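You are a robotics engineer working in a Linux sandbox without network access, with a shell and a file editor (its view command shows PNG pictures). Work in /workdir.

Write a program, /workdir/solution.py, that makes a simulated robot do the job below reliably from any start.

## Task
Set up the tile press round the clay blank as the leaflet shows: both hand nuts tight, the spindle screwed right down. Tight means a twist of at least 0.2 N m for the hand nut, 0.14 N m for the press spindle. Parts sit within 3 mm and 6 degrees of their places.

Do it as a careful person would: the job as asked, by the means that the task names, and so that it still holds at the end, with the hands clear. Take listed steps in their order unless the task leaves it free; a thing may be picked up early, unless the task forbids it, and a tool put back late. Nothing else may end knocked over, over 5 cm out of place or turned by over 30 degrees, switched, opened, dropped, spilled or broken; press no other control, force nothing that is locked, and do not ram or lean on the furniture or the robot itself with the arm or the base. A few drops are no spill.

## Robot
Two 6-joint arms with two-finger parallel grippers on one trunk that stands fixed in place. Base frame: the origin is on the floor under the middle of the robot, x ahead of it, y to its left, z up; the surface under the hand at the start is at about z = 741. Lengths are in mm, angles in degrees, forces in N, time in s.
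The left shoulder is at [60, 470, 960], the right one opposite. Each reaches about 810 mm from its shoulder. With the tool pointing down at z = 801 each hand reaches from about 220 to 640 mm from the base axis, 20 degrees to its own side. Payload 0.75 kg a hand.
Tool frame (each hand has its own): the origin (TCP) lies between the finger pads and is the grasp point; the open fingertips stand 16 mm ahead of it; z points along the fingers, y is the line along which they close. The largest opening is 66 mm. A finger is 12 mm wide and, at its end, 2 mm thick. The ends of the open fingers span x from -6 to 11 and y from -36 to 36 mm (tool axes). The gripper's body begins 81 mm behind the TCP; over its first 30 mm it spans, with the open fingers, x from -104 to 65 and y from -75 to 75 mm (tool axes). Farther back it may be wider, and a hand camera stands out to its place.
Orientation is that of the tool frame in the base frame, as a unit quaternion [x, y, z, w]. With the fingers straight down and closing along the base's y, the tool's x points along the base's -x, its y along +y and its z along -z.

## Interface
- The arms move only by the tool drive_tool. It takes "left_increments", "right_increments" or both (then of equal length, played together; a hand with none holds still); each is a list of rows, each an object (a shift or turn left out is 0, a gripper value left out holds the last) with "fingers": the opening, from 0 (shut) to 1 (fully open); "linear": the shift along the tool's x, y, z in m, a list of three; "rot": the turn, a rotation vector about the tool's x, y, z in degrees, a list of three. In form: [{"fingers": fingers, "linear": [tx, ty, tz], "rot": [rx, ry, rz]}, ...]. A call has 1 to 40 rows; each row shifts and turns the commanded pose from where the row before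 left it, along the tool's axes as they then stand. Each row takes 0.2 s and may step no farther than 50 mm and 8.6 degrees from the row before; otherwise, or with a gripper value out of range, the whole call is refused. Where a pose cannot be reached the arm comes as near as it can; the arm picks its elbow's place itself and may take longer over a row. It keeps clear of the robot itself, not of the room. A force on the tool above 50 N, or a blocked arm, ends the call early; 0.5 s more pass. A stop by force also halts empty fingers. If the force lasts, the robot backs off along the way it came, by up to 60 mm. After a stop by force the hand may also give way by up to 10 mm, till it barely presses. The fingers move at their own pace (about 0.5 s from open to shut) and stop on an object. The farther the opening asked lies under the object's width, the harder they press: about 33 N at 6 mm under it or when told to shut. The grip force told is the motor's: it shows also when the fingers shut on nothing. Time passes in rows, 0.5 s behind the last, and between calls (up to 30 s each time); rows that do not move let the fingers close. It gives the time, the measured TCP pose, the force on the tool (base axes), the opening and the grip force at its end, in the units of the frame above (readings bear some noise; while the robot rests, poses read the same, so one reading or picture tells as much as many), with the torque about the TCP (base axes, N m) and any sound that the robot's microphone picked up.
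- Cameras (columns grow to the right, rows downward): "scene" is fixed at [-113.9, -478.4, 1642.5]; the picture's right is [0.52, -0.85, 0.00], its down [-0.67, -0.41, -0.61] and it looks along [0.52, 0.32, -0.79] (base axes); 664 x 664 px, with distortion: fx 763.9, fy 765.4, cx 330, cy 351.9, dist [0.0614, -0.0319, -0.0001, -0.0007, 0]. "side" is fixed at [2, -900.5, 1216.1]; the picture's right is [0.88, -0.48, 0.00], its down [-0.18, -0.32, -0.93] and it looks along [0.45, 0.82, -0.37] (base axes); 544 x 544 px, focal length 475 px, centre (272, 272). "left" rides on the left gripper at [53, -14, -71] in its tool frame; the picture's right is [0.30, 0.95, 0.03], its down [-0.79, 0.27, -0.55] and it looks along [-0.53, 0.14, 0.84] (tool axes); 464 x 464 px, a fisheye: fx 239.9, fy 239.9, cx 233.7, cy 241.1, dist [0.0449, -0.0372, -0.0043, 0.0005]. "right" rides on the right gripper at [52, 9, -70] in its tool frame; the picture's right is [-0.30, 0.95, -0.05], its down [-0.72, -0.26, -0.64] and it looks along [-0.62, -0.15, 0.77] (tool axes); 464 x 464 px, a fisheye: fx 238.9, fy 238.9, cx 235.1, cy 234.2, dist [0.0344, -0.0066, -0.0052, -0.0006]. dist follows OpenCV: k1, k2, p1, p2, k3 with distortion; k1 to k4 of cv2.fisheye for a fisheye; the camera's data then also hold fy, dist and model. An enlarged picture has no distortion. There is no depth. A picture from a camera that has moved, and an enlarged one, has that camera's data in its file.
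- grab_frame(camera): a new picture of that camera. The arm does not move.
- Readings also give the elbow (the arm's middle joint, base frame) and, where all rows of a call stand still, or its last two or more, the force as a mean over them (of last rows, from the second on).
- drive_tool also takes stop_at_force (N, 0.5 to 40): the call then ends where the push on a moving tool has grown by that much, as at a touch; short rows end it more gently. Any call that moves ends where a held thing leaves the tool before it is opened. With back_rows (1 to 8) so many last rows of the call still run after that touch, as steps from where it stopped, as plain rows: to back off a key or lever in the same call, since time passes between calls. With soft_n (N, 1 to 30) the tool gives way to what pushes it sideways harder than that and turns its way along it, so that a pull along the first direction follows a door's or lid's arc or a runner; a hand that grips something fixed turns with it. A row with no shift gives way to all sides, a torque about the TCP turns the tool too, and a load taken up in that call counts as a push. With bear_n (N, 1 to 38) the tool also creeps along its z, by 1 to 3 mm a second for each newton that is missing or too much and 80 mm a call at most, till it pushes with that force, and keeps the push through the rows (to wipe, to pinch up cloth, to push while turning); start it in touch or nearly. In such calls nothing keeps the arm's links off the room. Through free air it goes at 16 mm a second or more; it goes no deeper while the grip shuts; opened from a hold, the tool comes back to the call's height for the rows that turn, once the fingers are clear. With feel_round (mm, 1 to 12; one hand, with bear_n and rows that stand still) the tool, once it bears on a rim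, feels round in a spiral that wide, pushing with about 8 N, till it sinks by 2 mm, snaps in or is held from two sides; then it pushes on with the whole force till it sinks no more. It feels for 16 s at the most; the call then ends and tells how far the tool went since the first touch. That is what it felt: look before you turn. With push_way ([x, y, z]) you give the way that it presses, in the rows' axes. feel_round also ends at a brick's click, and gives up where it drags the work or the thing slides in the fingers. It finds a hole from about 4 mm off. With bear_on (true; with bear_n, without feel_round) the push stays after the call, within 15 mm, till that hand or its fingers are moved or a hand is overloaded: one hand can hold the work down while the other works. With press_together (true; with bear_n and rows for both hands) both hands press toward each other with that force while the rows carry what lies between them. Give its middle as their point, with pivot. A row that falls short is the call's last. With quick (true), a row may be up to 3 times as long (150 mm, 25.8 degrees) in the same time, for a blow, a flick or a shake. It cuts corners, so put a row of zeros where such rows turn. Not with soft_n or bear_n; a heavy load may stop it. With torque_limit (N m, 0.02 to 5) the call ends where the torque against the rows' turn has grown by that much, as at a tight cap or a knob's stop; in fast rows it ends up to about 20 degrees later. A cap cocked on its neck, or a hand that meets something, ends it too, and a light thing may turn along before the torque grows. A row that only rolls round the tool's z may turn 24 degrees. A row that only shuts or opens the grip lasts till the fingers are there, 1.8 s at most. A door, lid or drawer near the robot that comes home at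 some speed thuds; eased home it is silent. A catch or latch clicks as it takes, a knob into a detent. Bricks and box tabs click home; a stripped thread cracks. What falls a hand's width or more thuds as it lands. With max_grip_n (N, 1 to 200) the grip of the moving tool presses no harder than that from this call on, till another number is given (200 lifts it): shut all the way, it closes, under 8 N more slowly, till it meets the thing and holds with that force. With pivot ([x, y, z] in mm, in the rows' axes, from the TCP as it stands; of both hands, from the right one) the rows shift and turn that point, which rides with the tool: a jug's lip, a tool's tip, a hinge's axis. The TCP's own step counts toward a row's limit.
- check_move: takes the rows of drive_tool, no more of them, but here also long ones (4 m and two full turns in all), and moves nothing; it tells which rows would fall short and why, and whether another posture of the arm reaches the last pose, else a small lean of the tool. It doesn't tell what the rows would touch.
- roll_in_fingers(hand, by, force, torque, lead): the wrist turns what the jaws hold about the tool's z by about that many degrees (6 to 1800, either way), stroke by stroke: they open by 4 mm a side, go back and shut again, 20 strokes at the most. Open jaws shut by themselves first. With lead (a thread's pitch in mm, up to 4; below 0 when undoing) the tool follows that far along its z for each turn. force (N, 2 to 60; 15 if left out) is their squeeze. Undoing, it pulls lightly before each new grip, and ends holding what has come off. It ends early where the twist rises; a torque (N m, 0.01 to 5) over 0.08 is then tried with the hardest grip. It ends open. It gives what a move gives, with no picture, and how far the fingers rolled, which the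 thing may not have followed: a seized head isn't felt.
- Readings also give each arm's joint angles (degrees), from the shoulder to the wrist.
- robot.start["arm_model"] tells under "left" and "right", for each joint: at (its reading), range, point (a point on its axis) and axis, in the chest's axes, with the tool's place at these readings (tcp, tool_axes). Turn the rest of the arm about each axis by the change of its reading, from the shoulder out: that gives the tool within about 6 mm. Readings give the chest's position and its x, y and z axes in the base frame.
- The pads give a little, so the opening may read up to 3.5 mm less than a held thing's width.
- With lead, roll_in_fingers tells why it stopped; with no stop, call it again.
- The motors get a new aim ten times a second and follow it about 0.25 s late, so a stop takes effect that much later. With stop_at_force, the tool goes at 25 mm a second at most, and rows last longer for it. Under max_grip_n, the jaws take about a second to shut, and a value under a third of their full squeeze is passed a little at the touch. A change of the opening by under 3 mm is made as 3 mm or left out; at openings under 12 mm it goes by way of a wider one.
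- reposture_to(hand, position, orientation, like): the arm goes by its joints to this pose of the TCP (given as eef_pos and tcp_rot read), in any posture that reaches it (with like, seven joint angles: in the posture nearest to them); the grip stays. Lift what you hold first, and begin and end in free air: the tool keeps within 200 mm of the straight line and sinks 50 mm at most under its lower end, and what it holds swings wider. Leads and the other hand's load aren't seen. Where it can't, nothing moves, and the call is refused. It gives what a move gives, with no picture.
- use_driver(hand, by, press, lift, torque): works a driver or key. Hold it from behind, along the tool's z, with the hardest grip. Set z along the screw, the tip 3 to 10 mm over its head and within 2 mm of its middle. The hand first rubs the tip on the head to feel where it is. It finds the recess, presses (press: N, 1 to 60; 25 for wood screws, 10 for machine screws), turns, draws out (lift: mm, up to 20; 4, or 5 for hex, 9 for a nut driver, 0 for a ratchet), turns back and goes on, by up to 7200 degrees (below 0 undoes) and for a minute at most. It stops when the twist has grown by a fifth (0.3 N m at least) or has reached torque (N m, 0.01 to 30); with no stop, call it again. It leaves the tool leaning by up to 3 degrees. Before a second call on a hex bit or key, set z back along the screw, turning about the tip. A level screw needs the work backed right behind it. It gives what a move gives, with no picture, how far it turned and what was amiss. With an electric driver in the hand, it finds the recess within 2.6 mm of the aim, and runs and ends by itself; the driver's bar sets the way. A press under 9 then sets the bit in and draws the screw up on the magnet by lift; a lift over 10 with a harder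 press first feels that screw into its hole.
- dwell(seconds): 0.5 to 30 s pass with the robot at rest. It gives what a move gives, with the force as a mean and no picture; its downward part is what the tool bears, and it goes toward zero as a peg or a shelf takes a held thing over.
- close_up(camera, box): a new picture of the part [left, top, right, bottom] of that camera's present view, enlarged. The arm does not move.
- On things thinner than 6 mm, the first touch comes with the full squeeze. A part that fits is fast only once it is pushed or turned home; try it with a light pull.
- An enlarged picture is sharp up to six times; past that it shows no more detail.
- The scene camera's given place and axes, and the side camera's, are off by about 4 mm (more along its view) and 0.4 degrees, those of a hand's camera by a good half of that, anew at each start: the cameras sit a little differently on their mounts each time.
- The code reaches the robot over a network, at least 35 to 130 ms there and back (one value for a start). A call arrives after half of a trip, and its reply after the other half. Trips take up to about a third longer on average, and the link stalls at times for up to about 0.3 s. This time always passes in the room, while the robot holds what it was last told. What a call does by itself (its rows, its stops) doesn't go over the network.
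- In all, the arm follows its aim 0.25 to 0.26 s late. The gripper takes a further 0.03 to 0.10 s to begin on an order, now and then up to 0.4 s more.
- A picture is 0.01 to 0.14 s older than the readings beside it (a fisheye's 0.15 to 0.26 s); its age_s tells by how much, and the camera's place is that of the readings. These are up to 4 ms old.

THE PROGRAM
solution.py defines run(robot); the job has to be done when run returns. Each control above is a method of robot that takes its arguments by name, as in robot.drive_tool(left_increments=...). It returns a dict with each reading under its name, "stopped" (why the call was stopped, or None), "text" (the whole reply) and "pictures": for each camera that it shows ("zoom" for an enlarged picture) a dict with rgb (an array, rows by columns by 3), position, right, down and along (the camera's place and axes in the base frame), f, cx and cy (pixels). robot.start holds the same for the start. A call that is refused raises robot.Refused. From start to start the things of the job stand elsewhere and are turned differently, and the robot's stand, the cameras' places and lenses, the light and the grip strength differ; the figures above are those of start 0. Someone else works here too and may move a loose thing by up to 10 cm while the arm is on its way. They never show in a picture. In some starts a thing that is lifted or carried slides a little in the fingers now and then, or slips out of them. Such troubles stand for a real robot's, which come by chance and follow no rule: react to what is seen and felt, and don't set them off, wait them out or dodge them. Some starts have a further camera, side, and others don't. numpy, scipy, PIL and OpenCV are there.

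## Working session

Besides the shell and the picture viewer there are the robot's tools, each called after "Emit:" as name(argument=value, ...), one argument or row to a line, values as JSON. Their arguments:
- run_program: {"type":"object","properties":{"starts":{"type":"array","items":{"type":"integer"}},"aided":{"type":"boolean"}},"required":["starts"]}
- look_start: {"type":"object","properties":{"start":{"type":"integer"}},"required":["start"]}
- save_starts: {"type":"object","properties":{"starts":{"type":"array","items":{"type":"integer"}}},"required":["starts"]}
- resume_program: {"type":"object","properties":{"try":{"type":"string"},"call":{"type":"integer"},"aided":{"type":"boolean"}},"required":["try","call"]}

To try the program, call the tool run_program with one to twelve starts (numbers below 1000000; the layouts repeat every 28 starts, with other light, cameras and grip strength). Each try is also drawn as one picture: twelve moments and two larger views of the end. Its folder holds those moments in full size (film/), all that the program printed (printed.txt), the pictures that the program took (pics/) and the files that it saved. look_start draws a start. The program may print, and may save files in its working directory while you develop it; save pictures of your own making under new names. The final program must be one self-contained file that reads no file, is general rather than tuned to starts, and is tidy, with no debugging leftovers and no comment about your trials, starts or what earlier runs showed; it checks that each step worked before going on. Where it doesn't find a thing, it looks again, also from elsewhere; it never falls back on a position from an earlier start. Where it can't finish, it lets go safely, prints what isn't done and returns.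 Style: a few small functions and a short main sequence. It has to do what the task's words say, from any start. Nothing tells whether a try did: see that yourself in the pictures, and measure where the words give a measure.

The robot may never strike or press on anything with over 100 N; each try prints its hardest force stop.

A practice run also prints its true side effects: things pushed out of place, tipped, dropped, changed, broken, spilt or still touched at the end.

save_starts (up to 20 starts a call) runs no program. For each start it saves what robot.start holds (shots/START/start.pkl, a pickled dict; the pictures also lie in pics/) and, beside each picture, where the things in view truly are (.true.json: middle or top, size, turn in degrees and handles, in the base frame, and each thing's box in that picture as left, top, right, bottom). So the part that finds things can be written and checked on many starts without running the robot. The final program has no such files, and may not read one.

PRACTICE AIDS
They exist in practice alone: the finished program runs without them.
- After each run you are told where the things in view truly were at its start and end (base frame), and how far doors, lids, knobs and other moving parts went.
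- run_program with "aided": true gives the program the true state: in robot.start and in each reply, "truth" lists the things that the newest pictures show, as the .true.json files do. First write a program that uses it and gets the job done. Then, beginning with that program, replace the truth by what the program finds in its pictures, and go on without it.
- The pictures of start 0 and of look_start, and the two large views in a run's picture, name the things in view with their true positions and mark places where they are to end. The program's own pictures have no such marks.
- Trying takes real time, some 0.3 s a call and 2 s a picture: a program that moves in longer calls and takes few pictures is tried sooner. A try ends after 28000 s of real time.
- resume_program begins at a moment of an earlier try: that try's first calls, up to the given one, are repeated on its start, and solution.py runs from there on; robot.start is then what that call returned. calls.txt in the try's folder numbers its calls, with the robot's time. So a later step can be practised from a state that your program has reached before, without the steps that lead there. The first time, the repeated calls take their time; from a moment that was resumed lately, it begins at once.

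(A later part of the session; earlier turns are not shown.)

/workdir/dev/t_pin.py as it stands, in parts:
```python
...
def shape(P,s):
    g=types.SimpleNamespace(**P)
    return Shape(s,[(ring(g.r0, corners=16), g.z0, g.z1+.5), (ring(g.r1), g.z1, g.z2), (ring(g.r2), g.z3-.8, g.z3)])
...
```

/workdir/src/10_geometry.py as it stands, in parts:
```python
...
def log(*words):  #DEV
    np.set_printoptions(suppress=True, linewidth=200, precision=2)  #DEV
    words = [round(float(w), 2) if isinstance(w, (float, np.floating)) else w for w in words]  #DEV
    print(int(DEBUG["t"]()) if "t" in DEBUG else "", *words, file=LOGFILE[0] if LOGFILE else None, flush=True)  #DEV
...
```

Emit:
run_program(
  starts=[230,231,232,233,234,235,236,237,238],
)

```text
start 230: the program ran to its end; ended at 1118 s after 691 calls; force stops 0; side effects: none; picture: runs/064_start230/film.png
truly, at the start (base frame, mm): press base middle [480.0, 51.0, 795.0], turned 174.0 degrees; guide pin middle [365.0, 255.0, 763.0], turned -101.0 degrees; guide pin middle [346.0, 223.0, 763.0], turned -111.0 degrees; flower die middle [540.0, 273.0, 743.0], turned 146.0 degrees; tile mould middle [437.0, 382.0, 746.0], turned -21.0 degrees; clay blank middle [301.0, 467.0, 742.0], turned -167.0 degrees; square punch middle [648.0, -111.0, 750.0], turned 41.0 degrees; press crossbar middle [293.0, 50.0, 746.0], turned -81.0 degrees; hand nut middle [320.0, -89.0, 745.0], turned 102.0 degrees; hand nut middle [228.0, -179.0, 745.0], turned -40.0 degrees; press spindle middle [415.0, -163.0, 752.0], turned 54.0 degrees; pin holder middle [355.0, 239.0, 746.0], turned -120.0 degrees; spindle holder middle [484.0, -169.0, 756.0], turned -141.0 degrees; leaflet middle [762.0, 157.0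, 874.0], turned -88.0 degrees
truly, at the end (base frame, mm): press base middle [422.0, 117.0, 795.0], turned -135.0 degrees; guide pin middle [446.0, 142.0, 766.0], turned 95.0 degrees; guide pin middle [397.0, 92.0, 766.0], turned -65.0 degrees; flower die middle [422.0, 117.0, 764.0], turned 45.0 degrees; tile mould middle [421.0, 118.0, 775.0], turned -134.0 degrees; clay blank middle [422.0, 117.0, 775.0], turned -134.0 degrees; square punch middle [421.0, 118.0, 793.0], turned -44.0 degrees; press crossbar middle [422.0, 117.0, 836.0], turned -135.0 degrees; hand nut middle [373.0, 68.0, 849.0], turned 116.0 degrees; hand nut middle [470.0, 167.0, 849.0], turned -110.0 degrees; press spindle middle [422.0, 117.0, 843.0], turned 70.0 degrees; folded orange t-shirt middle [434.0, 675.0, 767.0]; folded orange t-shirt middle [427.0, 671.0, 747.0]; pin holder middle [355.0, 239.0, 746.0], turned -120.0 degrees
Trying again, as the punch is not where it was.
The press is set up.

start 231: the program ran to its end; ended at 1329 s after 799 calls; force stops 0; side effects: none; picture: runs/064_start231/film.png
truly, at the start (base frame, mm): press base middle [480.0, 13.0, 793.0], turned -88.0 degrees; guide pin middle [332.0, 142.0, 759.0], turned -80.0 degrees; guide pin middle [340.0, 103.0, 759.0], turned 2.0 degrees; flower die middle [604.0, 34.0, 738.0], turned 134.0 degrees; tile mould middle [481.0, 163.0, 741.0], turned -6.0 degrees; clay blank middle [387.0, 270.0, 737.0], turned 135.0 degrees; square punch middle [613.0, -77.0, 745.0], turned 92.0 degrees; press crossbar middle [352.0, -126.0, 741.0], turned 62.0 degrees; hand nut middle [452.0, -195.0, 739.0], turned 93.0 degrees; hand nut middle [332.0, -269.0, 739.0], turned 142.0 degrees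; press spindle middle [495.0, -272.0, 747.0], turned -106.0 degrees; pin holder middle [336.0, 122.0, 741.0], turned -79.0 degrees
truly, at the end (base frame, mm): press base middle [482.0, 267.0, 793.0], turned -89.0 degrees; guide pin middle [481.0, 303.0, 762.0], turned 171.0 degrees; guide pin middle [483.0, 229.0, 762.0], turned 80.0 degrees; flower die middle [482.0, 266.0, 759.0], turned -89.0 degrees; tile mould middle [483.0, 265.0, 772.0], turned 91.0 degrees; clay blank middle [483.0, 266.0, 771.0], turned -179.0 degrees; square punch middle [483.0, 265.0, 790.0], turned -179.0 degrees; press crossbar middle [483.0, 266.0, 835.0], turned 91.0 degrees; hand nut middle [481.0, 340.0, 850.0], turned 36.0 degrees; hand nut middle [484.0, 194.0, 850.0], turned -81.0 degrees; press spindle middle [483.0, 266.0, 843.0], turned 167.0 degrees; folded orange t-shirt middle [435.0, 523.0, 761.0]; folded orange t-shirt middle [437.0, 515.0, 741.0]
The press is set up.

start 232: the program ran to its end; ended at 1456 s after 855 calls; force stops 0; side effects: none; picture: runs/064_start232/film.png
truly, at the start (base frame, mm): press base middle [580.0, 16.0, 795.0], turned -57.0 degrees; guide pin middle [324.0, 185.0, 764.0], turned -97.0 degrees; guide pin middle [348.0, 157.0, 764.0], turned 91.0 degrees; flower die middle [560.0, 212.0, 744.0], turned -56.0 degrees; tile mould middle [577.0, 312.0, 747.0], turned 169.0 degrees; clay blank middle [338.0, -171.0, 743.0], turned 106.0 degrees; square punch middle [413.0, -99.0, 751.0], turned -124.0 degrees; press crossbar middle [385.0, 25.0, 746.0], turned -165.0 degrees; hand nut middle [439.0, 218.0, 745.0], turned -29.0 degrees; hand nut middle [396.0, -182.0, 745.0], turned 16.0 degrees; press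 spindle middle [475.0, -220.0, 752.0], turned 75.0 degrees; pin holder middle [336.0, 171.0, 747.0], turned -50.0 degrees; spindle holder middle [582.0, -215.0, 756.0], turned -96.0 degrees
truly, at the end (base frame, mm): press base middle [420.0, 240.0, 795.0], turned -62.0 degrees; guide pin middle [403.0, 271.0, 766.0], turned -51.0 degrees; guide pin middle [436.0, 209.0, 766.0], turned -51.0 degrees; flower die middle [420.0, 240.0, 764.0], turned 118.0 degrees; tile mould middle [420.0, 241.0, 776.0], turned 118.0 degrees; clay blank middle [420.0, 240.0, 775.0], turned -61.0 degrees; square punch middle [420.0, 241.0, 793.0], turned 118.0 degrees; press crossbar middle [421.0, 240.0, 836.0], turned -62.0 degrees; hand nut middle [452.0, 179.0, 849.0], turned -98.0 degrees; hand nut middle [387.0, 301.0, 849.0], turned 131.0 degrees; press spindle middle [421.0, 240.0, 843.0], turned 122.0 degrees; folded orange t-shirt middle [421.0, 601.0, 767.0]; folded orange t-shirt middle [424.0, 593.0, 747.0]
Trying again, as the left arm was stopped: stopped in row 6 (left hand): the held thing left the tool; the commanded pose is now the measured one.
The press is set up.

start 233: the program ran to its end; ended at 1449 s after 863 calls; force stops 0; side effects: none; picture: runs/064_start233/film.png
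truly, at the start (base frame, mm): press base middle [518.0, 22.0, 799.0], turned -91.0 degrees; guide pin middle [327.0, 292.0, 765.0], turned -62.0 degrees; guide pin middle [346.0, 257.0, 765.0], turned -62.0 degrees; flower die middle [570.0, 299.0, 744.0], turned 83.0 degrees; tile mould middle [427.0, 273.0, 747.0], turned 124.0 degrees; clay blank middle [346.0, 421.0, 743.0], turned 148.0 degrees; square punch middle [613.0, -166.0, 751.0], turned 158.0 degrees; press crossbar middle [334.0, 61.0, 747.0], turned 110.0 degrees; hand nut middle [357.0, -79.0, 745.0], turned -10.0 degrees; hand nut middle [283.0, -160.0, 745.0], turned 157.0 degrees; press spindle middle [391.0, -157.0, 753.0], turned 118.0 degrees; spindle holder middle [521.0, -135.0, 772.0], turned -96.0 degrees; pin holder middle [336.0, 275.0, 747.0], turned -62.0 degrees
truly, at the end (base frame, mm): press base middle [485.0, 133.0, 799.0], turned -132.0 degrees; guide pin middle [460.0, 106.0, 768.0], turned -53.0 degrees; guide pin middle [510.0, 162.0, 768.0], turned 82.0 degrees; flower die middle [484.0, 134.0, 766.0], turned -132.0 degrees; tile mould middle [484.0, 133.0, 778.0], turned -132.0 degrees; clay blank middle [484.0, 133.0, 777.0], turned 49.0 degrees; square punch middle [484.0, 133.0, 797.0], turned -132.0 degrees; press crossbar middle [484.0, 133.0, 843.0], turned 48.0 degrees; hand nut middle [534.0, 189.0, 857.0], turned -151.0 degrees; hand nut middle [435.0, 78.0, 857.0], turned 105.0 degrees; press spindle middle [484.0, 133.0, 851.0], turned 47.0 degrees; folded orange t-shirt middle [405.0, 673.0, 767.0]; folded orange t-shirt middle [405.0, 664.0, 747.0]; pin holder middle [335.0, 276.0, 747.0], turned -62.0 degrees
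Trying again, as the left arm was stopped: stopped in row 9 (left hand): the held thing left the tool; the commanded pose is now the measured one.
Trying again, as the punch is not where it was.
The press is set up.

start 234: the program ran to its end; ended at 1207 s after 720 calls; force stops 0; side effects: none; picture: runs/064_start234/film.png
truly, at the start (base frame, mm): press base middle [566.0, 58.0, 808.0], turned 96.0 degrees; guide pin middle [393.0, 227.0, 774.0], turned -88.0 degrees; guide pin middle [395.0, 188.0, 774.0], turned -88.0 degrees; flower die middle [495.0, 282.0, 753.0], turned 9.0 degrees; tile mould middle [431.0, 379.0, 756.0], turned -102.0 degrees; clay blank middle [355.0, -137.0, 752.0], turned -18.0 degrees; square punch middle [595.0, -102.0, 760.0], turned -135.0 degrees; press crossbar middle [345.0, 17.0, 756.0], turned -94.0 degrees; hand nut middle [403.0, -211.0, 754.0], turned -128.0 degrees; hand nut middle [354.0, 274.0, 754.0], turned 29.0 degrees; press spindle middle [499.0, -79.0, 762.0], turned 29.0 degrees; pin holder middle [394.0, 207.0, 756.0], turned -88.0 degrees; folded orange t-shirt middle [535.0, 569.0, 776.0]; spindle holder middle [565.0, -235.0, 781.0], turned -83.0 degrees; folded orange t-shirt middle [526.0, 567.0, 756.0]
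truly, at the end (base frame, mm): press base middle [500.0, 202.0, 808.0], turned 65.0 degrees; guide pin middle [484.0, 168.0, 777.0], turned -14.0 degrees; guide pin middle [515.0, 236.0, 777.0], turned -105.0 degrees; flower die middle [499.0, 203.0, 775.0], turned 66.0 degrees; tile mould middle [499.0, 203.0, 787.0], turned 66.0 degrees; clay blank middle [499.0, 202.0, 786.0], turned -116.0 degrees; square punch middle [500.0, 202.0, 806.0], turned 156.0 degrees; press crossbar middle [500.0, 202.0, 851.0], turned -115.0 degrees; hand nut middle [469.0, 135.0, 866.0], turned -179.0 degrees; hand nut middle [531.0, 269.0, 866.0], turned -133.0 degrees; press spindle middle [500.0, 202.0, 859.0], turned 132.0 degrees; folded orange t-shirt middle [535.0, 569.0, 776.0]; folded orange t-shirt middle [526.0, 567.0, 756.0]; pin holder middle [391.0, 209.0, 756.0], turned -87.0 degrees
The press is set up.

start 235: the program ran to its end; ended at 1091 s after 649 calls; force stops 0; side effects: none; picture: runs/064_start235/film.png
truly, at the start (base frame, mm): press base middle [471.0, 96.0, 811.0], turned -161.0 degrees; guide pin middle [307.0, 190.0, 777.0], turned 64.0 degrees; guide pin middle [294.0, 153.0, 777.0], turned -14.0 degrees; flower die middle [460.0, 254.0, 756.0], turned -4.0 degrees; tile mould middle [368.0, 397.0, 759.0], turned -16.0 degrees; clay blank middle [326.0, -211.0, 755.0], turned 94.0 degrees; square punch middle [507.0, -10.0, 763.0], turned 46.0 degrees; press crossbar middle [304.0, 17.0, 759.0], turned 72.0 degrees; hand nut middle [282.0, 249.0, 758.0], turned -145.0 degrees; hand nut middle [397.0, -227.0, 758.0], turned 42.0 degrees; press spindle middle [415.0, -115.0, 765.0], turned -134.0 degrees; folded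 orange t-shirt middle [419.0, 607.0, 779.0]; folded orange t-shirt middle [420.0, 599.0, 759.0]; pin holder middle [300.0, 172.0, 759.0], turned -109.0 degrees; spindle holder middle [540.0, -221.0, 769.0], turned -88.0 degrees
truly, at the end (base frame, mm): press base middle [492.0, 198.0, 811.0], turned -128.0 degrees; guide pin middle [515.0, 227.0, 780.0], turned 75.0 degrees; guide pin middle [469.0, 169.0, 780.0], turned -71.0 degrees; flower die middle [492.0, 198.0, 778.0], turned -128.0 degrees; tile mould middle [492.0, 198.0, 790.0], turned -127.0 degrees; clay blank middle [491.0, 198.0, 789.0], turned 142.0 degrees; square punch middle [491.0, 198.0, 808.0], turned -37.0 degrees; press crossbar middle [492.0, 198.0, 854.0], turned 51.0 degrees; hand nut middle [538.0, 256.0, 868.0], turned -127.0 degrees; hand nut middle [446.0, 141.0, 868.0], turned 145.0 degrees; press spindle middle [492.0, 198.0, 862.0], turned 88.0 degrees; folded orange t-shirt middle [419.0, 607.0, 779.0]; folded orange t-shirt middle [420.0, 599.0, 759.0]; pin holder middle [300.0, 173.0, 759.0], turned -110.0 degrees
Trying again, as the left arm was stopped: stopped in row 1 (left hand): the held thing left the tool; the commanded pose is now the measured one.
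Trying again, as the left arm was stopped: stopped in row 7 (left hand): the held thing left the tool; the commanded pose is now the measured one.
The press is set up.

start 236: the program ran to its end; ended at 1198 s after 742 calls; force stops 0; side effects: none; picture: runs/064_start236/film.png
truly, at the start (base frame, mm): press base middle [509.0, -152.0, 803.0], turned -98.0 degrees; guide pin middle [427.0, 129.0, 771.0], turned 76.0 degrees; guide pin middle [446.0, 97.0, 771.0], turned 146.0 degrees; flower die middle [569.0, 37.0, 751.0], turned 97.0 degrees; tile mould middle [542.0, 252.0, 754.0], turned -26.0 degrees; clay blank middle [328.0, -385.0, 750.0], turned -25.0 degrees; square punch middle [421.0, -348.0, 758.0], turned -171.0 degrees; press crossbar middle [360.0, -145.0, 754.0], turned -97.0 degrees; hand nut middle [368.0, -284.0, 752.0], turned -108.0 degrees; hand nut middle [394.0, 261.0, 752.0], turned -168.0 degrees; press spindle middle [705.0, -326.0, 760.0], turned -103.0 degrees; pin holder middle [436.0, 113.0, 754.0], turned -60.0 degrees; spindle holder middle [579.0, -348.0, 763.0], turned -147.0 degrees; leaflet middle [776.0, 21.0, 876.0], turned -82.0 degrees
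truly, at the end (base frame, mm): press base middle [470.0, -229.0, 803.0], turned -105.0 degrees; guide pin middle [460.0, -263.0, 774.0], turned -27.0 degrees; guide pin middle [479.0, -194.0, 774.0], turned -165.0 degrees; flower die middle [469.0, -229.0, 771.0], turned -105.0 degrees; tile mould middle [470.0, -228.0, 783.0], turned 75.0 degrees; clay blank middle [470.0, -229.0, 783.0], turned -104.0 degrees; square punch middle [470.0, -228.0, 801.0], turned 75.0 degrees; press crossbar middle [471.0, -229.0, 844.0], turned 75.0 degrees; hand nut middle [488.0, -161.0, 858.0], turned -144.0 degrees; hand nut middle [452.0, -296.0, 858.0], turned 78.0 degrees; press spindle middle [471.0, -229.0, 852.0], turned 108.0 degrees; folded orange t-shirt middle [519.0, 493.0, 774.0]; folded orange t-shirt middle [514.0, 486.0, 754.0]
Trying again, as the spindle is not where it was.
The press is set up.

start 237: the program ran to its end; ended at 1815 s after 1054 calls; force stops 0; side effects: none; picture: runs/064_start237/film.png
truly, at the start (base frame, mm): press base middle [565.0, -1.0, 791.0], turned 37.0 degrees; guide pin middle [379.0, 175.0, 757.0], turned 62.0 degrees; guide pin middle [375.0, 137.0, 757.0], turned 70.0 degrees; flower die middle [527.0, 120.0, 736.0], turned 76.0 degrees; tile mould middle [574.0, 243.0, 740.0], turned -127.0 degrees; clay blank middle [525.0, -271.0, 736.0], turned -32.0 degrees; square punch middle [376.0, -273.0, 744.0], turned -43.0 degrees; press crossbar middle [385.0, -17.0, 739.0], turned -82.0 degrees; hand nut middle [419.0, 257.0, 738.0], turned -71.0 degrees; hand nut middle [443.0, -227.0, 738.0], turned -45.0 degrees; press spindle middle [714.0, -182.0, 746.0], turned 36.0 degrees; pin holder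 middle [377.0, 156.0, 740.0], turned -96.0 degrees; spindle holder middle [614.0, -260.0, 750.0], turned -73.0 degrees
truly, at the end (base frame, mm): press base middle [504.0, 245.0, 791.0], turned 65.0 degrees; guide pin middle [488.0, 212.0, 760.0], turned 99.0 degrees; guide pin middle [519.0, 278.0, 760.0], turned -104.0 degrees; flower die middle [503.0, 245.0, 758.0], turned -115.0 degrees; tile mould middle [503.0, 245.0, 770.0], turned 65.0 degrees; clay blank middle [502.0, 245.0, 769.0], turned 63.0 degrees; square punch middle [504.0, 245.0, 788.0], turned 65.0 degrees; press crossbar middle [505.0, 246.0, 833.0], turned -116.0 degrees; hand nut middle [535.0, 311.0, 847.0], turned 156.0 degrees; hand nut middle [473.0, 180.0, 847.0], turned 106.0 degrees; press spindle middle [505.0, 246.0, 841.0], turned -154.0 degrees; folded orange t-shirt middle [422.0, 478.0, 760.0]; folded orange t-shirt middle [419.0, 470.0, 740.0]
Trying again, as the die is not where it was.
Trying again, as the left arm does not get to [509. 234. 806.].
The press is set up.

start 238: the program ran to its end; ended at 1106 s after 656 calls; force stops 0; side effects: none; picture: runs/064_start238/film.png
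truly, at the start (base frame, mm): press base middle [404.0, -15.0, 799.0], turned -99.0 degrees; guide pin middle [291.0, 74.0, 765.0], turned 19.0 degrees; guide pin middle [271.0, 39.0, 765.0], turned 174.0 degrees; flower die middle [490.0, 148.0, 744.0], turned 132.0 degrees; tile mould middle [552.0, 53.0, 747.0], turned 27.0 degrees; clay blank middle [324.0, 270.0, 743.0], turned -73.0 degrees; square punch middle [417.0, -202.0, 751.0], turned 165.0 degrees; press crossbar middle [259.0, -121.0, 747.0], turned -98.0 degrees; hand nut middle [350.0, -268.0, 745.0], turned 84.0 degrees; hand nut middle [216.0, -330.0, 745.0], turned -144.0 degrees; press spindle middle [520.0, -265.0, 753.0], turned 147.0 degrees; spindle holder middle [444.0, -320.0, 757.0], turned -121.0 degrees; pin holder middle [281.0, 57.0, 747.0], turned -120.0 degrees
truly, at the end (base frame, mm): press base middle [372.0, -19.0, 799.0], turned -103.0 degrees; guide pin middle [381.0, 17.0, 768.0], turned -3.0 degrees; guide pin middle [364.0, -56.0, 768.0], turned 21.0 degrees; flower die middle [373.0, -19.0, 766.0], turned -103.0 degrees; tile mould middle [373.0, -19.0, 778.0], turned 77.0 degrees; clay blank middle [372.0, -18.0, 777.0], turned 77.0 degrees; square punch middle [374.0, -19.0, 797.0], turned 166.0 degrees; press crossbar middle [372.0, -19.0, 843.0], turned 77.0 degrees; hand nut middle [355.0, -91.0, 857.0], turned 131.0 degrees; hand nut middle [389.0, 53.0, 857.0], turned 40.0 degrees; press spindle middle [372.0, -19.0, 851.0], turned 28.0 degrees; folded orange t-shirt middle [483.0, 498.0, 767.0]; folded orange t-shirt middle [481.0, 490.0, 747.0]; spindle holder middle [441.0, -316.0, 757.0], turned -121.0 degrees
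Trying again, as the right arm does not get to [ 528. -308.  766.].
The press is set up.
```

```bash
cd /workdir && ls runs/064_start230/film | tail -4 && python3 - <<'P'
import cv2,numpy as np,glob
ims=[]
for s in range(230,239):
    f=sorted(glob.glob(f'runs/064_start{s}/pics/*.png')+glob.glob(f'runs/064_start{s}/pics/*.jpg'))
    im=cv2.imread(f'runs/064_start{s}/film.png'); 
    if s==230: print(im.shape,len(f),f[-1])
    h,w=im.shape[:2]
    ims.append(im)
cv2.imwrite('/tmp/a.png',ims[7])
P
```

```text
08_703s.png
09_823s.png
10_966s.png
11_1118s.png
(1000, 1280, 3) 159 runs/064_start230/pics/730_left.png
```

View /tmp/a.png

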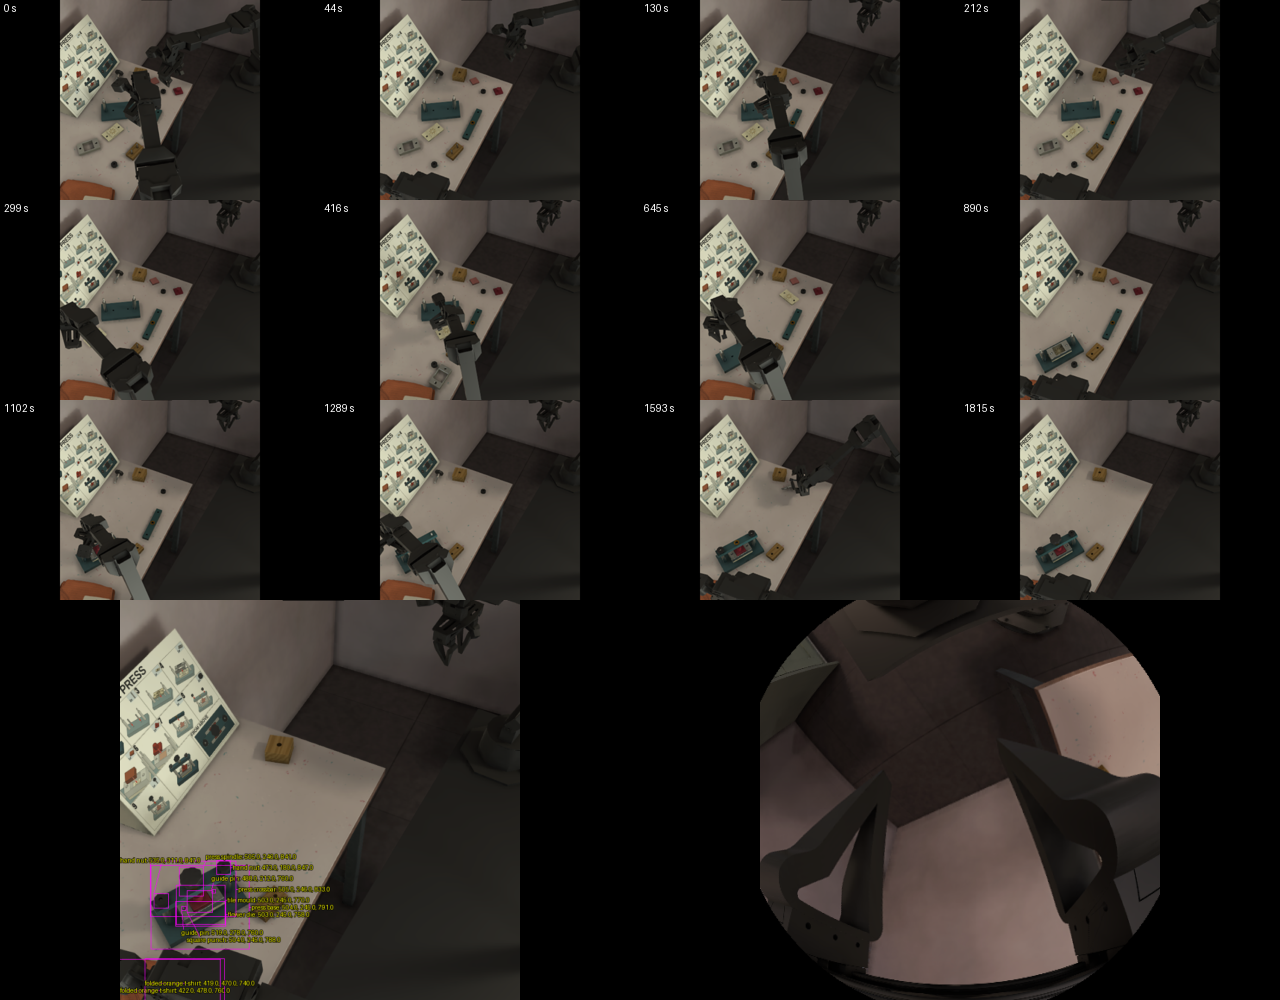

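Emit:
run_program(
  starts=[239,240,241,242,243,244,245,246,247],
)

```text
start 239: the program ran to its end; ended at 1172 s after 697 calls; force stops 0; side effects: none; picture: runs/065_start239/film.png
truly, at the start (base frame, mm): press base middle [575.0, -120.0, 804.0], turned 108.0 degrees; guide pin middle [404.0, -12.0, 771.0], turned 143.0 degrees; guide pin middle [376.0, -39.0, 771.0], turned 166.0 degrees; flower die middle [413.0, -156.0, 750.0], turned 121.0 degrees; tile mould middle [528.0, 103.0, 753.0], turned 104.0 degrees; clay blank middle [415.0, 152.0, 749.0], turned 37.0 degrees; square punch middle [302.0, -317.0, 757.0], turned 62.0 degrees; press crossbar middle [304.0, 7.0, 753.0], turned 86.0 degrees; hand nut middle [388.0, -281.0, 751.0], turned -173.0 degrees; hand nut middle [320.0, -184.0, 751.0], turned -124.0 degrees; press spindle middle [659.0, -379.0, 759.0], turned -138.0 degrees; pin holder middle [390.0, -26.0, 753.0], turned -135.0 degrees; spindle holder middle [601.0, -339.0, 778.0], turned -120.0 degrees
truly, at the end (base frame, mm): press base middle [506.0, -299.0, 804.0], turned 79.0 degrees; guide pin middle [499.0, -335.0, 774.0], turned 0.0 degrees; guide pin middle [513.0, -263.0, 774.0], turned 170.0 degrees; flower die middle [507.0, -299.0, 771.0], turned -101.0 degrees; tile mould middle [507.0, -298.0, 783.0], turned -101.0 degrees; clay blank middle [506.0, -300.0, 783.0], turned -11.0 degrees; square punch middle [506.0, -299.0, 802.0], turned 79.0 degrees; press crossbar middle [506.0, -300.0, 847.0], turned 79.0 degrees; hand nut middle [520.0, -228.0, 861.0], turned 63.0 degrees; hand nut middle [492.0, -371.0, 861.0], turned 60.0 degrees; press spindle middle [506.0, -300.0, 854.0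], turned -136.0 degrees; folded orange t-shirt middle [491.0, 414.0, 773.0]; folded orange t-shirt middle [483.0, 411.0, 753.0]
The press is set up.

start 240: the program ran to its end; ended at 1186 s after 747 calls; force stops 0; side effects: none; picture: runs/065_start240/film.png
truly, at the start (base frame, mm): press base middle [571.0, -123.0, 799.0], turned 16.0 degrees; guide pin middle [397.0, 25.0, 765.0], turned -57.0 degrees; guide pin middle [380.0, -10.0, 765.0], turned 168.0 degrees; flower die middle [619.0, 83.0, 744.0], turned -142.0 degrees; tile mould middle [381.0, 194.0, 747.0], turned -102.0 degrees; clay blank middle [479.0, 177.0, 743.0], turned -119.0 degrees; square punch middle [356.0, -371.0, 751.0], turned 128.0 degrees; press crossbar middle [414.0, -145.0, 747.0], turned -82.0 degrees; hand nut middle [335.0, -311.0, 746.0], turned -116.0 degrees; hand nut middle [394.0, -318.0, 746.0], turned 23.0 degrees; press spindle middle [486.0, -358.0, 753.0], turned -124.0 degrees; pin holder middle [388.0, 8.0, 747.0], turned -115.0 degrees; spindle holder middle [589.0, -380.0, 757.0], turned -39.0 degrees
truly, at the end (base frame, mm): press base middle [437.0, -183.0, 799.0], turned -40.0 degrees; guide pin middle [465.0, -206.0, 768.0], turned -164.0 degrees; guide pin middle [409.0, -158.0, 768.0], turned -119.0 degrees; flower die middle [437.0, -182.0, 766.0], turned 140.0 degrees; tile mould middle [437.0, -181.0, 778.0], turned 140.0 degrees; clay blank middle [438.0, -182.0, 777.0], turned -130.0 degrees; square punch middle [437.0, -182.0, 796.0], turned 50.0 degrees; press crossbar middle [437.0, -182.0, 842.0], turned 140.0 degrees; hand nut middle [493.0, -230.0, 856.0], turned -47.0 degrees; hand nut middle [381.0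, -135.0, 856.0], turned 175.0 degrees; press spindle middle [437.0, -182.0, 850.0], turned 156.0 degrees; folded orange t-shirt middle [557.0, 443.0, 767.0]; folded orange t-shirt middle [548.0, 441.0, 747.0]
The press is set up.

start 241: the program ran to its end; ended at 1516 s after 903 calls; force stops 0; side effects: none; picture: runs/065_start241/film.png
truly, at the start (base frame, mm): press base middle [528.0, 11.0, 808.0], turned -89.0 degrees; guide pin middle [357.0, 281.0, 773.0], turned 95.0 degrees; guide pin middle [336.0, 248.0, 773.0], turned 105.0 degrees; flower die middle [477.0, 179.0, 752.0], turned -76.0 degrees; tile mould middle [616.0, 307.0, 755.0], turned 30.0 degrees; clay blank middle [404.0, -152.0, 751.0], turned 91.0 degrees; square punch middle [286.0, -224.0, 759.0], turned 94.0 degrees; press crossbar middle [357.0, 18.0, 755.0], turned -80.0 degrees; hand nut middle [313.0, -165.0, 753.0], turned -66.0 degrees; hand nut middle [426.0, 404.0, 753.0], turned -116.0 degrees; press spindle middle [461.0, -267.0, 761.0], turned -47.0 degrees; pin holder middle [346.0, 264.0, 755.0], turned -122.0 degrees; spindle holder middle [520.0, -198.0, 765.0], turned 46.0 degrees
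truly, at the end (base frame, mm): press base middle [490.0, 258.0, 808.0], turned -95.0 degrees; guide pin middle [493.0, 296.0, 776.0], turned -29.0 degrees; guide pin middle [487.0, 220.0, 776.0], turned 164.0 degrees; flower die middle [491.0, 257.0, 774.0], turned -95.0 degrees; tile mould middle [491.0, 257.0, 786.0], turned 85.0 degrees; clay blank middle [491.0, 257.0, 786.0], turned 85.0 degrees; square punch middle [490.0, 258.0, 805.0], turned -95.0 degrees; press crossbar middle [490.0, 258.0, 852.0], turned 86.0 degrees; hand nut middle [496.0, 333.0, 866.0], turned 15.0 degrees; hand nut middle [483.0, 183.0, 866.0], turned 154.0 degrees; press spindle middle [490.0, 258.0, 860.0], turned -6.0 degrees; folded orange t-shirt middle [414.0, 606.0, 775.0]; folded orange t-shirt middle [410.0, 599.0, 755.0]; pin holder middle [343.0, 266.0, 755.0], turned -122.0 degrees
Trying again, as the left arm was stopped: stopped in row 19 (left hand): the held thing left the tool; the commanded pose is now the measured one.
Trying again, as the die has been moved.
Trying again, as the left arm was stopped: stopped in row 7 (left hand): the held thing left the tool; the commanded pose is now the measured one.
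Trying again, as the left arm was stopped: stopped in row 7 (left hand): the held thing left the tool; the commanded pose is now the measured one.
The press is set up.

start 242: the program ran to its end; ended at 1297 s after 837 calls; force stops 0; side effects: none; picture: runs/065_start242/film.png
truly, at the start (base frame, mm): press base middle [565.0, -4.0, 796.0], turned 130.0 degrees; guide pin middle [463.0, 126.0, 763.0], turned 115.0 degrees; guide pin middle [438.0, 98.0, 763.0], turned 44.0 degrees; flower die middle [356.0, 274.0, 743.0], turned 84.0 degrees; tile mould middle [511.0, 253.0, 746.0], turned -65.0 degrees; clay blank middle [465.0, 341.0, 742.0], turned 80.0 degrees; square punch middle [337.0, 3.0, 750.0], turned 25.0 degrees; press crossbar middle [411.0, -36.0, 746.0], turned 88.0 degrees; hand nut middle [370.0, -171.0, 744.0], turned -81.0 degrees; hand nut middle [323.0, -184.0, 744.0], turned -34.0 degrees; press spindle middle [493.0, -279.0, 752.0], turned -48.0 degrees; spindle holder middle [549.0, -230.0, 770.0], turned 130.0 degrees; pin holder middle [451.0, 112.0, 746.0], turned -133.0 degrees
truly, at the end (base frame, mm): press base middle [545.0, 254.0, 796.0], turned 65.0 degrees; guide pin middle [530.0, 222.0, 766.0], turned 43.0 degrees; guide pin middle [560.0, 286.0, 766.0], turned -149.0 degrees; flower die middle [546.0, 253.0, 764.0], turned -115.0 degrees; tile mould middle [546.0, 254.0, 775.0], turned 65.0 degrees; clay blank middle [546.0, 254.0, 775.0], turned -115.0 degrees; square punch middle [546.0, 253.0, 793.0], turned 155.0 degrees; press crossbar middle [545.0, 254.0, 837.0], turned -115.0 degrees; hand nut middle [516.0, 190.0, 851.0], turned 171.0 degrees; hand nut middle [575.0,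 318.0, 851.0], turned 119.0 degrees; press spindle middle [545.0, 254.0, 845.0], turned 83.0 degrees; folded orange t-shirt middle [398.0, 581.0, 767.0]; folded orange t-shirt middle [393.0, 574.0, 747.0]
Trying again, as the nut is not where it was.
The press is set up.

start 243: the program ran to its end; ended at 1376 s after 803 calls; force stops 0; side effects: none; picture: runs/065_start243/film.png
truly, at the start (base frame, mm): press base middle [430.0, -3.0, 793.0], turned -87.0 degrees; guide pin middle [381.0, 230.0, 759.0], turned 30.0 degrees; guide pin middle [390.0, 192.0, 759.0], turned -161.0 degrees; flower die middle [570.0, 61.0, 738.0], turned 3.0 degrees; tile mould middle [533.0, 188.0, 742.0], turned -48.0 degrees; clay blank middle [262.0, 156.0, 737.0], turned -65.0 degrees; square punch middle [540.0, -63.0, 746.0], turned -134.0 degrees; press crossbar middle [347.0, -69.0, 741.0], turned 96.0 degrees; hand nut middle [319.0, -207.0, 740.0], turned 14.0 degrees; hand nut middle [263.0, -190.0, 740.0], turned 16.0 degrees; press spindle middle [525.0, -292.0, 747.0], turned -175.0 degrees; spindle holder middle [561.0, -241.0, 751.0], turned -77.0 degrees; pin holder middle [385.0, 211.0, 742.0], turned -77.0 degrees
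truly, at the end (base frame, mm): press base middle [348.0, -17.0, 793.0], turned -131.0 degrees; guide pin middle [323.0, -44.0, 762.0], turned 97.0 degrees; guide pin middle [372.0, 11.0, 762.0], turned 144.0 degrees; flower die middle [347.0, -16.0, 760.0], turned 49.0 degrees; tile mould middle [347.0, -16.0, 772.0], turned -132.0 degrees; clay blank middle [347.0, -17.0, 771.0], turned -41.0 degrees; square punch middle [347.0, -17.0, 790.0], turned -42.0 degrees; press crossbar middle [348.0, -17.0, 836.0], turned 49.0 degrees; hand nut middle [396.0, 38.0, 850.0], turned 126.0 degrees; hand nut middle [300.0, -72.0, 850.0], turned 127.0 degrees; press spindle middle [348.0, -17.0, 844.0], turned 129.0 degrees; folded orange t-shirt middle [367.0, 565.0, 761.0]; folded orange t-shirt middle [364.0, 557.0, 742.0]; pin holder middle [383.0, 212.0, 742.0], turned -77.0 degrees
Trying again, as the right arm was stopped: stopped in row 9 (right hand): the held thing left the tool; the commanded pose is now the measured one.
Trying again, as the right arm was stopped: stopped in row 7 (right hand): the held thing left the tool; the commanded pose is now the measured one.
Trying again, as the spindle did not stay where it was laid.
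The press is set up.

start 244: the program ran to its end; ended at 1087 s after 694 calls; force stops 0; side effects: none; picture: runs/065_start244/film.png
truly, at the start (base frame, mm): press base middle [454.0, 22.0, 806.0], turned 118.0 degrees; guide pin middle [372.0, 314.0, 773.0], turned -133.0 degrees; guide pin middle [378.0, 277.0, 773.0], turned -178.0 degrees; flower die middle [329.0, 400.0, 753.0], turned 26.0 degrees; tile mould middle [563.0, 355.0, 756.0], turned 67.0 degrees; clay blank middle [259.0, 323.0, 752.0], turned -87.0 degrees; square punch middle [590.0, 40.0, 760.0], turned -52.0 degrees; press crossbar middle [321.0, 17.0, 756.0], turned -87.0 degrees; hand nut middle [320.0, -113.0, 755.0], turned 80.0 degrees; hand nut middle [298.0, -179.0, 755.0], turned 9.0 degrees; press spindle middle [408.0, -145.0, 762.0], turned -59.0 degrees; spindle holder middle [538.0, -191.0, 766.0], turned -108.0 degrees; pin holder middle [375.0, 296.0, 756.0], turned -81.0 degrees
truly, at the end (base frame, mm): press base middle [387.0, 141.0, 806.0], turned 119.0 degrees; guide pin middle [370.0, 173.0, 776.0], turned -140.0 degrees; guide pin middle [404.0, 110.0, 776.0], turned 18.0 degrees; flower die middle [387.0, 142.0, 774.0], turned -61.0 degrees; tile mould middle [387.0, 142.0, 786.0], turned 118.0 degrees; clay blank middle [387.0, 141.0, 785.0], turned -151.0 degrees; square punch middle [387.0, 141.0, 804.0], turned 28.0 degrees; press crossbar middle [386.0, 140.0, 848.0], turned 119.0 degrees; hand nut middle [421.0, 79.0, 861.0], turned -163.0 degrees; hand nut middle [353.0, 203.0, 861.0], turned -71.0 degrees; press spindle middle [386.0, 140.0, 855.0], turned -31.0 degrees; folded orange t-shirt middle [446.0, 632.0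, 777.0]; folded orange t-shirt middle [446.0, 623.0, 757.0]; pin holder middle [374.0, 297.0, 756.0], turned -82.0 degrees
Trying again, as the crossbar has slipped out of the fingers.
Trying again, as the nut is not where it was.
The press is set up.

start 245: the program ran to its end; ended at 1061 s after 639 calls; force stops 0; side effects: none; picture: runs/065_start245/film.png
truly, at the start (base frame, mm): press base middle [479.0, -19.0, 792.0], turned -76.0 degrees; guide pin middle [415.0, 211.0, 759.0], turned 47.0 degrees; guide pin middle [416.0, 173.0, 759.0], turned 45.0 degrees; flower die middle [578.0, 136.0, 739.0], turned 139.0 degrees; tile mould middle [564.0, 377.0, 743.0], turned -6.0 degrees; clay blank middle [568.0, -141.0, 739.0], turned 23.0 degrees; square punch middle [395.0, -127.0, 746.0], turned 152.0 degrees; press crossbar middle [320.0, -84.0, 742.0], turned 92.0 degrees; hand nut middle [319.0, 290.0, 741.0], turned -135.0 degrees; hand nut middle [387.0, -270.0, 741.0], turned -107.0 degrees; press spindle middle [630.0, -25.0, 748.0], turned 21.0 degrees; pin holder middle [416.0, 192.0, 743.0], turned -89.0 degrees; folded orange t-shirt middle [409.0, 578.0, 763.0]; folded orange t-shirt middle [408.0, 569.0, 743.0]; spindle holder middle [546.0, -265.0, 752.0], turned -46.0 degrees
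truly, at the end (base frame, mm): press base middle [346.0, 109.0, 792.0], turned -55.0 degrees; guide pin middle [326.0, 138.0, 762.0], turned -67.0 degrees; guide pin middle [366.0, 80.0, 762.0], turned 135.0 degrees; flower die middle [346.0, 109.0, 760.0], turned -56.0 degrees; tile mould middle [346.0, 109.0, 772.0], turned -56.0 degrees; clay blank middle [346.0, 111.0, 771.0], turned 34.0 degrees; square punch middle [345.0, 110.0, 789.0], turned -146.0 degrees; press crossbar middle [346.0, 109.0, 833.0], turned -55.0 degrees; hand nut middle [307.0, 167.0, 846.0], turned 6.0 degrees; hand nut middle [386.0, 52.0, 846.0], turned -174.0 degrees; press spindle middle [346.0, 109.0, 840.0], turned 63.0 degrees; folded orange t-shirt middle [409.0, 578.0, 763.0]; folded orange t-shirt middle [408.0, 569.0, 743.0]
The press is set up.

start 246: the program ran to its end; ended at 1288 s after 755 calls; force stops 0; side effects: none; picture: runs/065_start246/film.png
truly, at the start (base frame, mm): press base middle [456.0, 226.0, 793.0], turned -173.0 degrees; guide pin middle [293.0, 312.0, 761.0], turned 85.0 degrees; guide pin middle [302.0, 276.0, 761.0], turned 60.0 degrees; flower die middle [455.0, 369.0, 741.0], turned -138.0 degrees; tile mould middle [648.0, 171.0, 744.0], turned 94.0 degrees; clay blank middle [314.0, 502.0, 740.0], turned 67.0 degrees; square punch middle [433.0, -83.0, 748.0], turned 10.0 degrees; press crossbar middle [282.0, -14.0, 743.0], turned 91.0 degrees; hand nut middle [301.0, 196.0, 742.0], turned 74.0 degrees; hand nut middle [341.0, 80.0, 742.0], turned -37.0 degrees; press spindle middle [476.0, 58.0, 749.0], turned -94.0 degrees; spindle holder middle [554.0, -57.0, 753.0], turned -88.0 degrees; pin holder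 middle [298.0, 294.0, 744.0], turned -76.0 degrees
truly, at the end (base frame, mm): press base middle [455.0, 227.0, 793.0], turned -173.0 degrees; guide pin middle [491.0, 231.0, 764.0], turned -101.0 degrees; guide pin middle [420.0, 222.0, 764.0], turned 18.0 degrees; flower die middle [456.0, 227.0, 761.0], turned -173.0 degrees; tile mould middle [455.0, 227.0, 773.0], turned 7.0 degrees; clay blank middle [454.0, 227.0, 772.0], turned 97.0 degrees; square punch middle [455.0, 227.0, 791.0], turned -83.0 degrees; press crossbar middle [454.0, 227.0, 834.0], turned 7.0 degrees; hand nut middle [525.0, 235.0, 848.0], turned -11.0 degrees; hand nut middle [385.0, 219.0, 848.0], turned 130.0 degrees; press spindle middle [454.0, 227.0, 842.0], turned -15.0 degrees; pin holder middle [297.0, 293.0, 744.0], turned -75.0 degrees; folded orange t-shirt middle [458.0, 707.0, 764.0]; folded orange t-shirt middle [458.0, 698.0, 744.0]
Trying again, as the left arm was stopped: stopped in row 6 (left hand): the held thing left the tool; the commanded pose is now the measured one.
Trying again, as the spindle is not where it was.
Trying again, as the spindle is not where it was.
The press is set up.

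start 247: the program ran to its end; ended at 975 s after 606 calls; force stops 0; side effects: none; picture: runs/065_start247/film.png
truly, at the start (base frame, mm): press base middle [429.0, 13.0, 790.0], turned -174.0 degrees; guide pin middle [347.0, 275.0, 757.0], turned -55.0 degrees; guide pin middle [329.0, 242.0, 757.0], turned 39.0 degrees; flower die middle [499.0, 134.0, 737.0], turned 170.0 degrees; tile mould middle [543.0, 247.0, 740.0], turned 55.0 degrees; clay blank middle [284.0, -209.0, 736.0], turned 50.0 degrees; square punch middle [391.0, -83.0, 744.0], turned -52.0 degrees; press crossbar middle [270.0, 50.0, 740.0], turned -103.0 degrees; hand nut middle [273.0, 310.0, 739.0], turned 105.0 degrees; hand nut middle [332.0, -258.0, 739.0], turned -44.0 degrees; press spindle middle [397.0, -302.0, 746.0], turned -139.0 degrees; pin holder middle [338.0, 258.0, 740.0], turned -119.0 degrees; spindle holder middle [448.0, -243.0, 750.0], turned -115.0 degrees; folded orange t-shirt middle [472.0, 592.0, 761.0]; folded orange t-shirt middle [464.0, 589.0, 741.0]
truly, at the end (base frame, mm): press base middle [400.0, 93.0, 790.0], turned -135.0 degrees; guide pin middle [425.0, 118.0, 760.0], turned 169.0 degrees; guide pin middle [375.0, 68.0, 760.0], turned 78.0 degrees; flower die middle [401.0, 93.0, 758.0], turned 44.0 degrees; tile mould middle [400.0, 93.0, 770.0], turned 45.0 degrees; clay blank middle [400.0, 94.0, 769.0], turned -136.0 degrees; square punch middle [400.0, 93.0, 787.0], turned 45.0 degrees; press crossbar middle [400.0, 94.0, 831.0], turned -135.0 degrees; hand nut middle [350.0, 43.0, 844.0], turned -3.0 degrees; hand nut middle [449.0, 143.0, 844.0], turned -138.0 degrees; press spindle middle [400.0, 94.0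, 838.0], turned 136.0 degrees; folded orange t-shirt middle [472.0, 592.0, 761.0]; folded orange t-shirt middle [464.0, 589.0, 741.0]; pin holder middle [337.0, 260.0, 740.0], turned -118.0 degrees; spindle holder middle [448.0, -243.0, 750.0], turned -115.0 degrees
The press is set up.
```

```bash
cd /workdir && python3 - <<'P'
import cv2,numpy as np,glob
ims=[]
for s in range(230,248):
    d=glob.glob(f'runs/06[45]_start{s}')[0]
    f=sorted(glob.glob(d+'/film/*.png'))[-1]
    im=cv2.imread(f); x=np.log(cv2.GaussianBlur(im,(0,0),2).astype(np.float32)+10)
    teal=((x[...,1]-x[...,2])-np.median(x[...,1]-x[...,2])>0.22).astype(np.float32)
    first=cv2.imread(sorted(glob.glob(d+'/film/*.png'))[0])
    m=cv2.GaussianBlur(teal,(0,0),25); y0,x0=np.unravel_index(m.argmax(),m.shape)
    c=cv2.getRectSubPix(im,(170,170),(float(x0),float(y0-15))); c=cv2.resize(c,(280,280),interpolation=cv2.INTER_CUBIC)
    c=np.uint8(255*(c/255.)**0.75); cv2.putText(c,str(s),(4,20),0,.7,(0,255,255),2); ims.append(c)
print(im.shape)
cv2.imwrite('/tmp/a.png',np.vstack([np.hstack(ims[i:i+6]) for i in (0,6,12)]))
P
cmp solution.py old/final_064.py && echo same; grep -n "#" solution.py | grep -iE "start|trial|run |debug|todo" ; grep -nE "open\(|import " solution.py
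```

```text
(400, 640, 3)
same
9:from contextlib import suppress
10:from itertools import product, repeat
12:import cv2
13:import numpy as np
14:from scipy.optimize import linprog
15:from scipy.spatial import ConvexHull
16:from scipy.spatial.distance import cdist
17:from scipy.spatial.transform import Rotation
```

View /tmp/a.png

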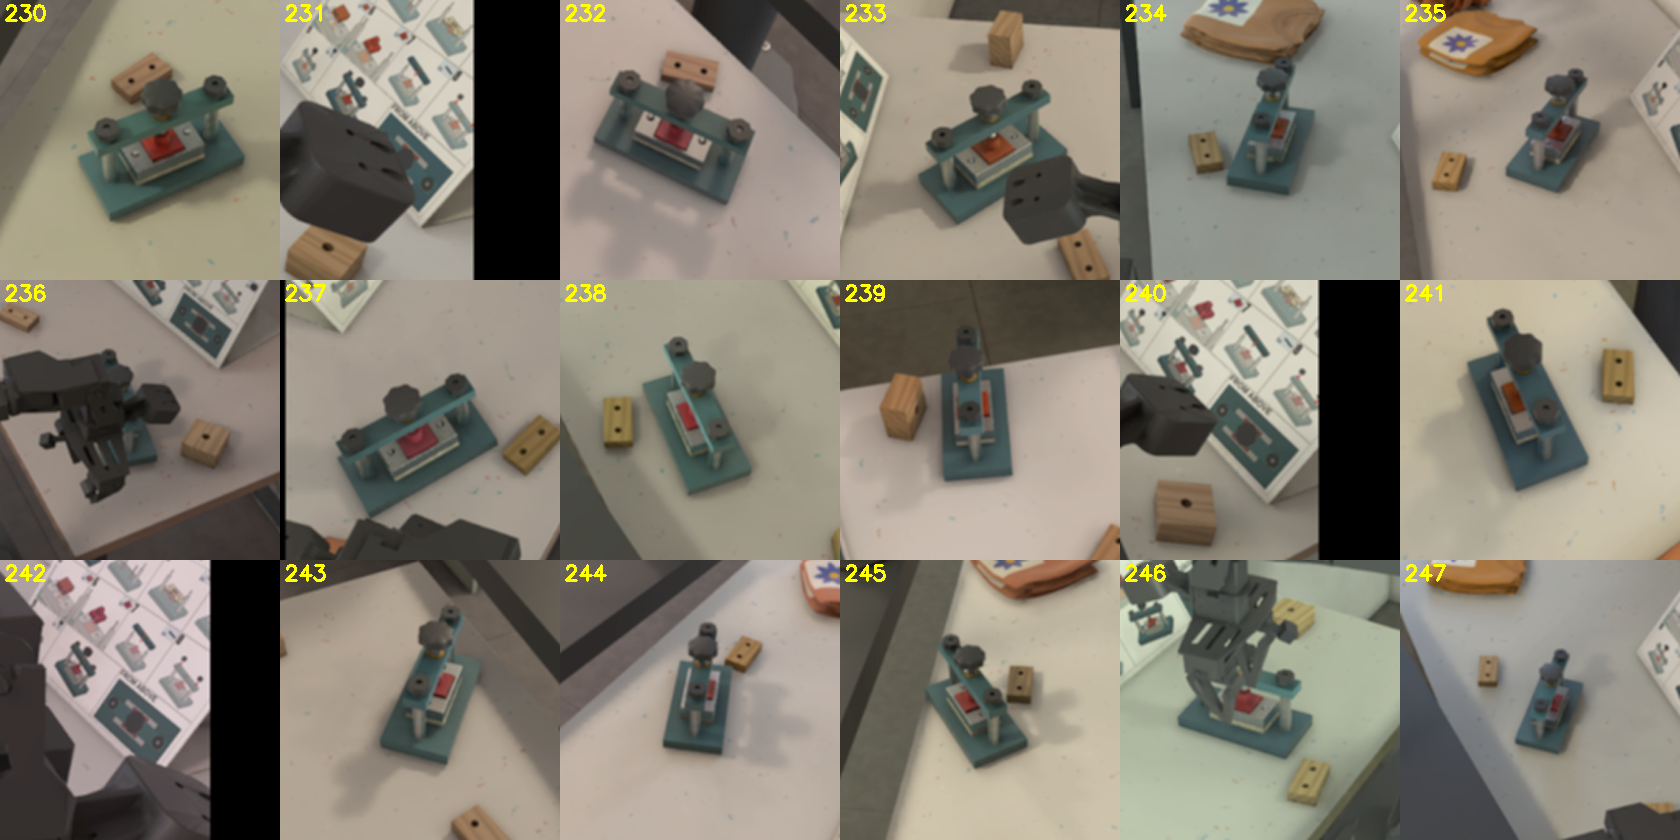

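```bash
cd /workdir && python3 - <<'P'
import cv2,numpy as np,glob
top,low=[],[]
for s in (231,236,240,242,246):
    d=glob.glob(f'runs/06[45]_start{s}')[0]
    fs=sorted(glob.glob(d+'/pics/*.png'),key=lambda f:int(f.split('/')[-1].split('_')[0]))
    z=max(i for i,f in enumerate(fs) if 'zoom' in f)
    for row,f in ((top,fs[z+1]),(low,fs[-1])):
        c=cv2.resize(cv2.imread(f),(340,340),interpolation=cv2.INTER_AREA); c=np.uint8(255*(c/255.)**0.75)
        cv2.putText(c,f"{s} {f.split('/')[-1][:-4]}",(4,20),0,.6,(0,255,255),2); row.append(c)
cv2.imwrite('/tmp/a.png',np.vstack([np.hstack(top),np.hstack(low)]))
P
grep -c -E "left the tool|slipped out" runs/06[45]_start*/printed.txt | tr '\n' ' '
```

```text
runs/064_start230/printed.txt:0 runs/064_start231/printed.txt:0 runs/064_start232/printed.txt:1 runs/064_start233/printed.txt:1 runs/064_start234/printed.txt:0 runs/064_start235/printed.txt:2 runs/064_start236/printed.txt:0 runs/064_start237/printed.txt:0 runs/064_start238/printed.txt:0 runs/065_start239/printed.txt:0 runs/065_start240/printed.txt:0 runs/065_start241/printed.txt:3 runs/065_start242/printed.txt:0 runs/065_start243/printed.txt:2 runs/065_start244/printed.txt:1 runs/065_start245/printed.txt:0 runs/065_start246/printed.txt:1 runs/065_start247/printed.txt:0 
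```

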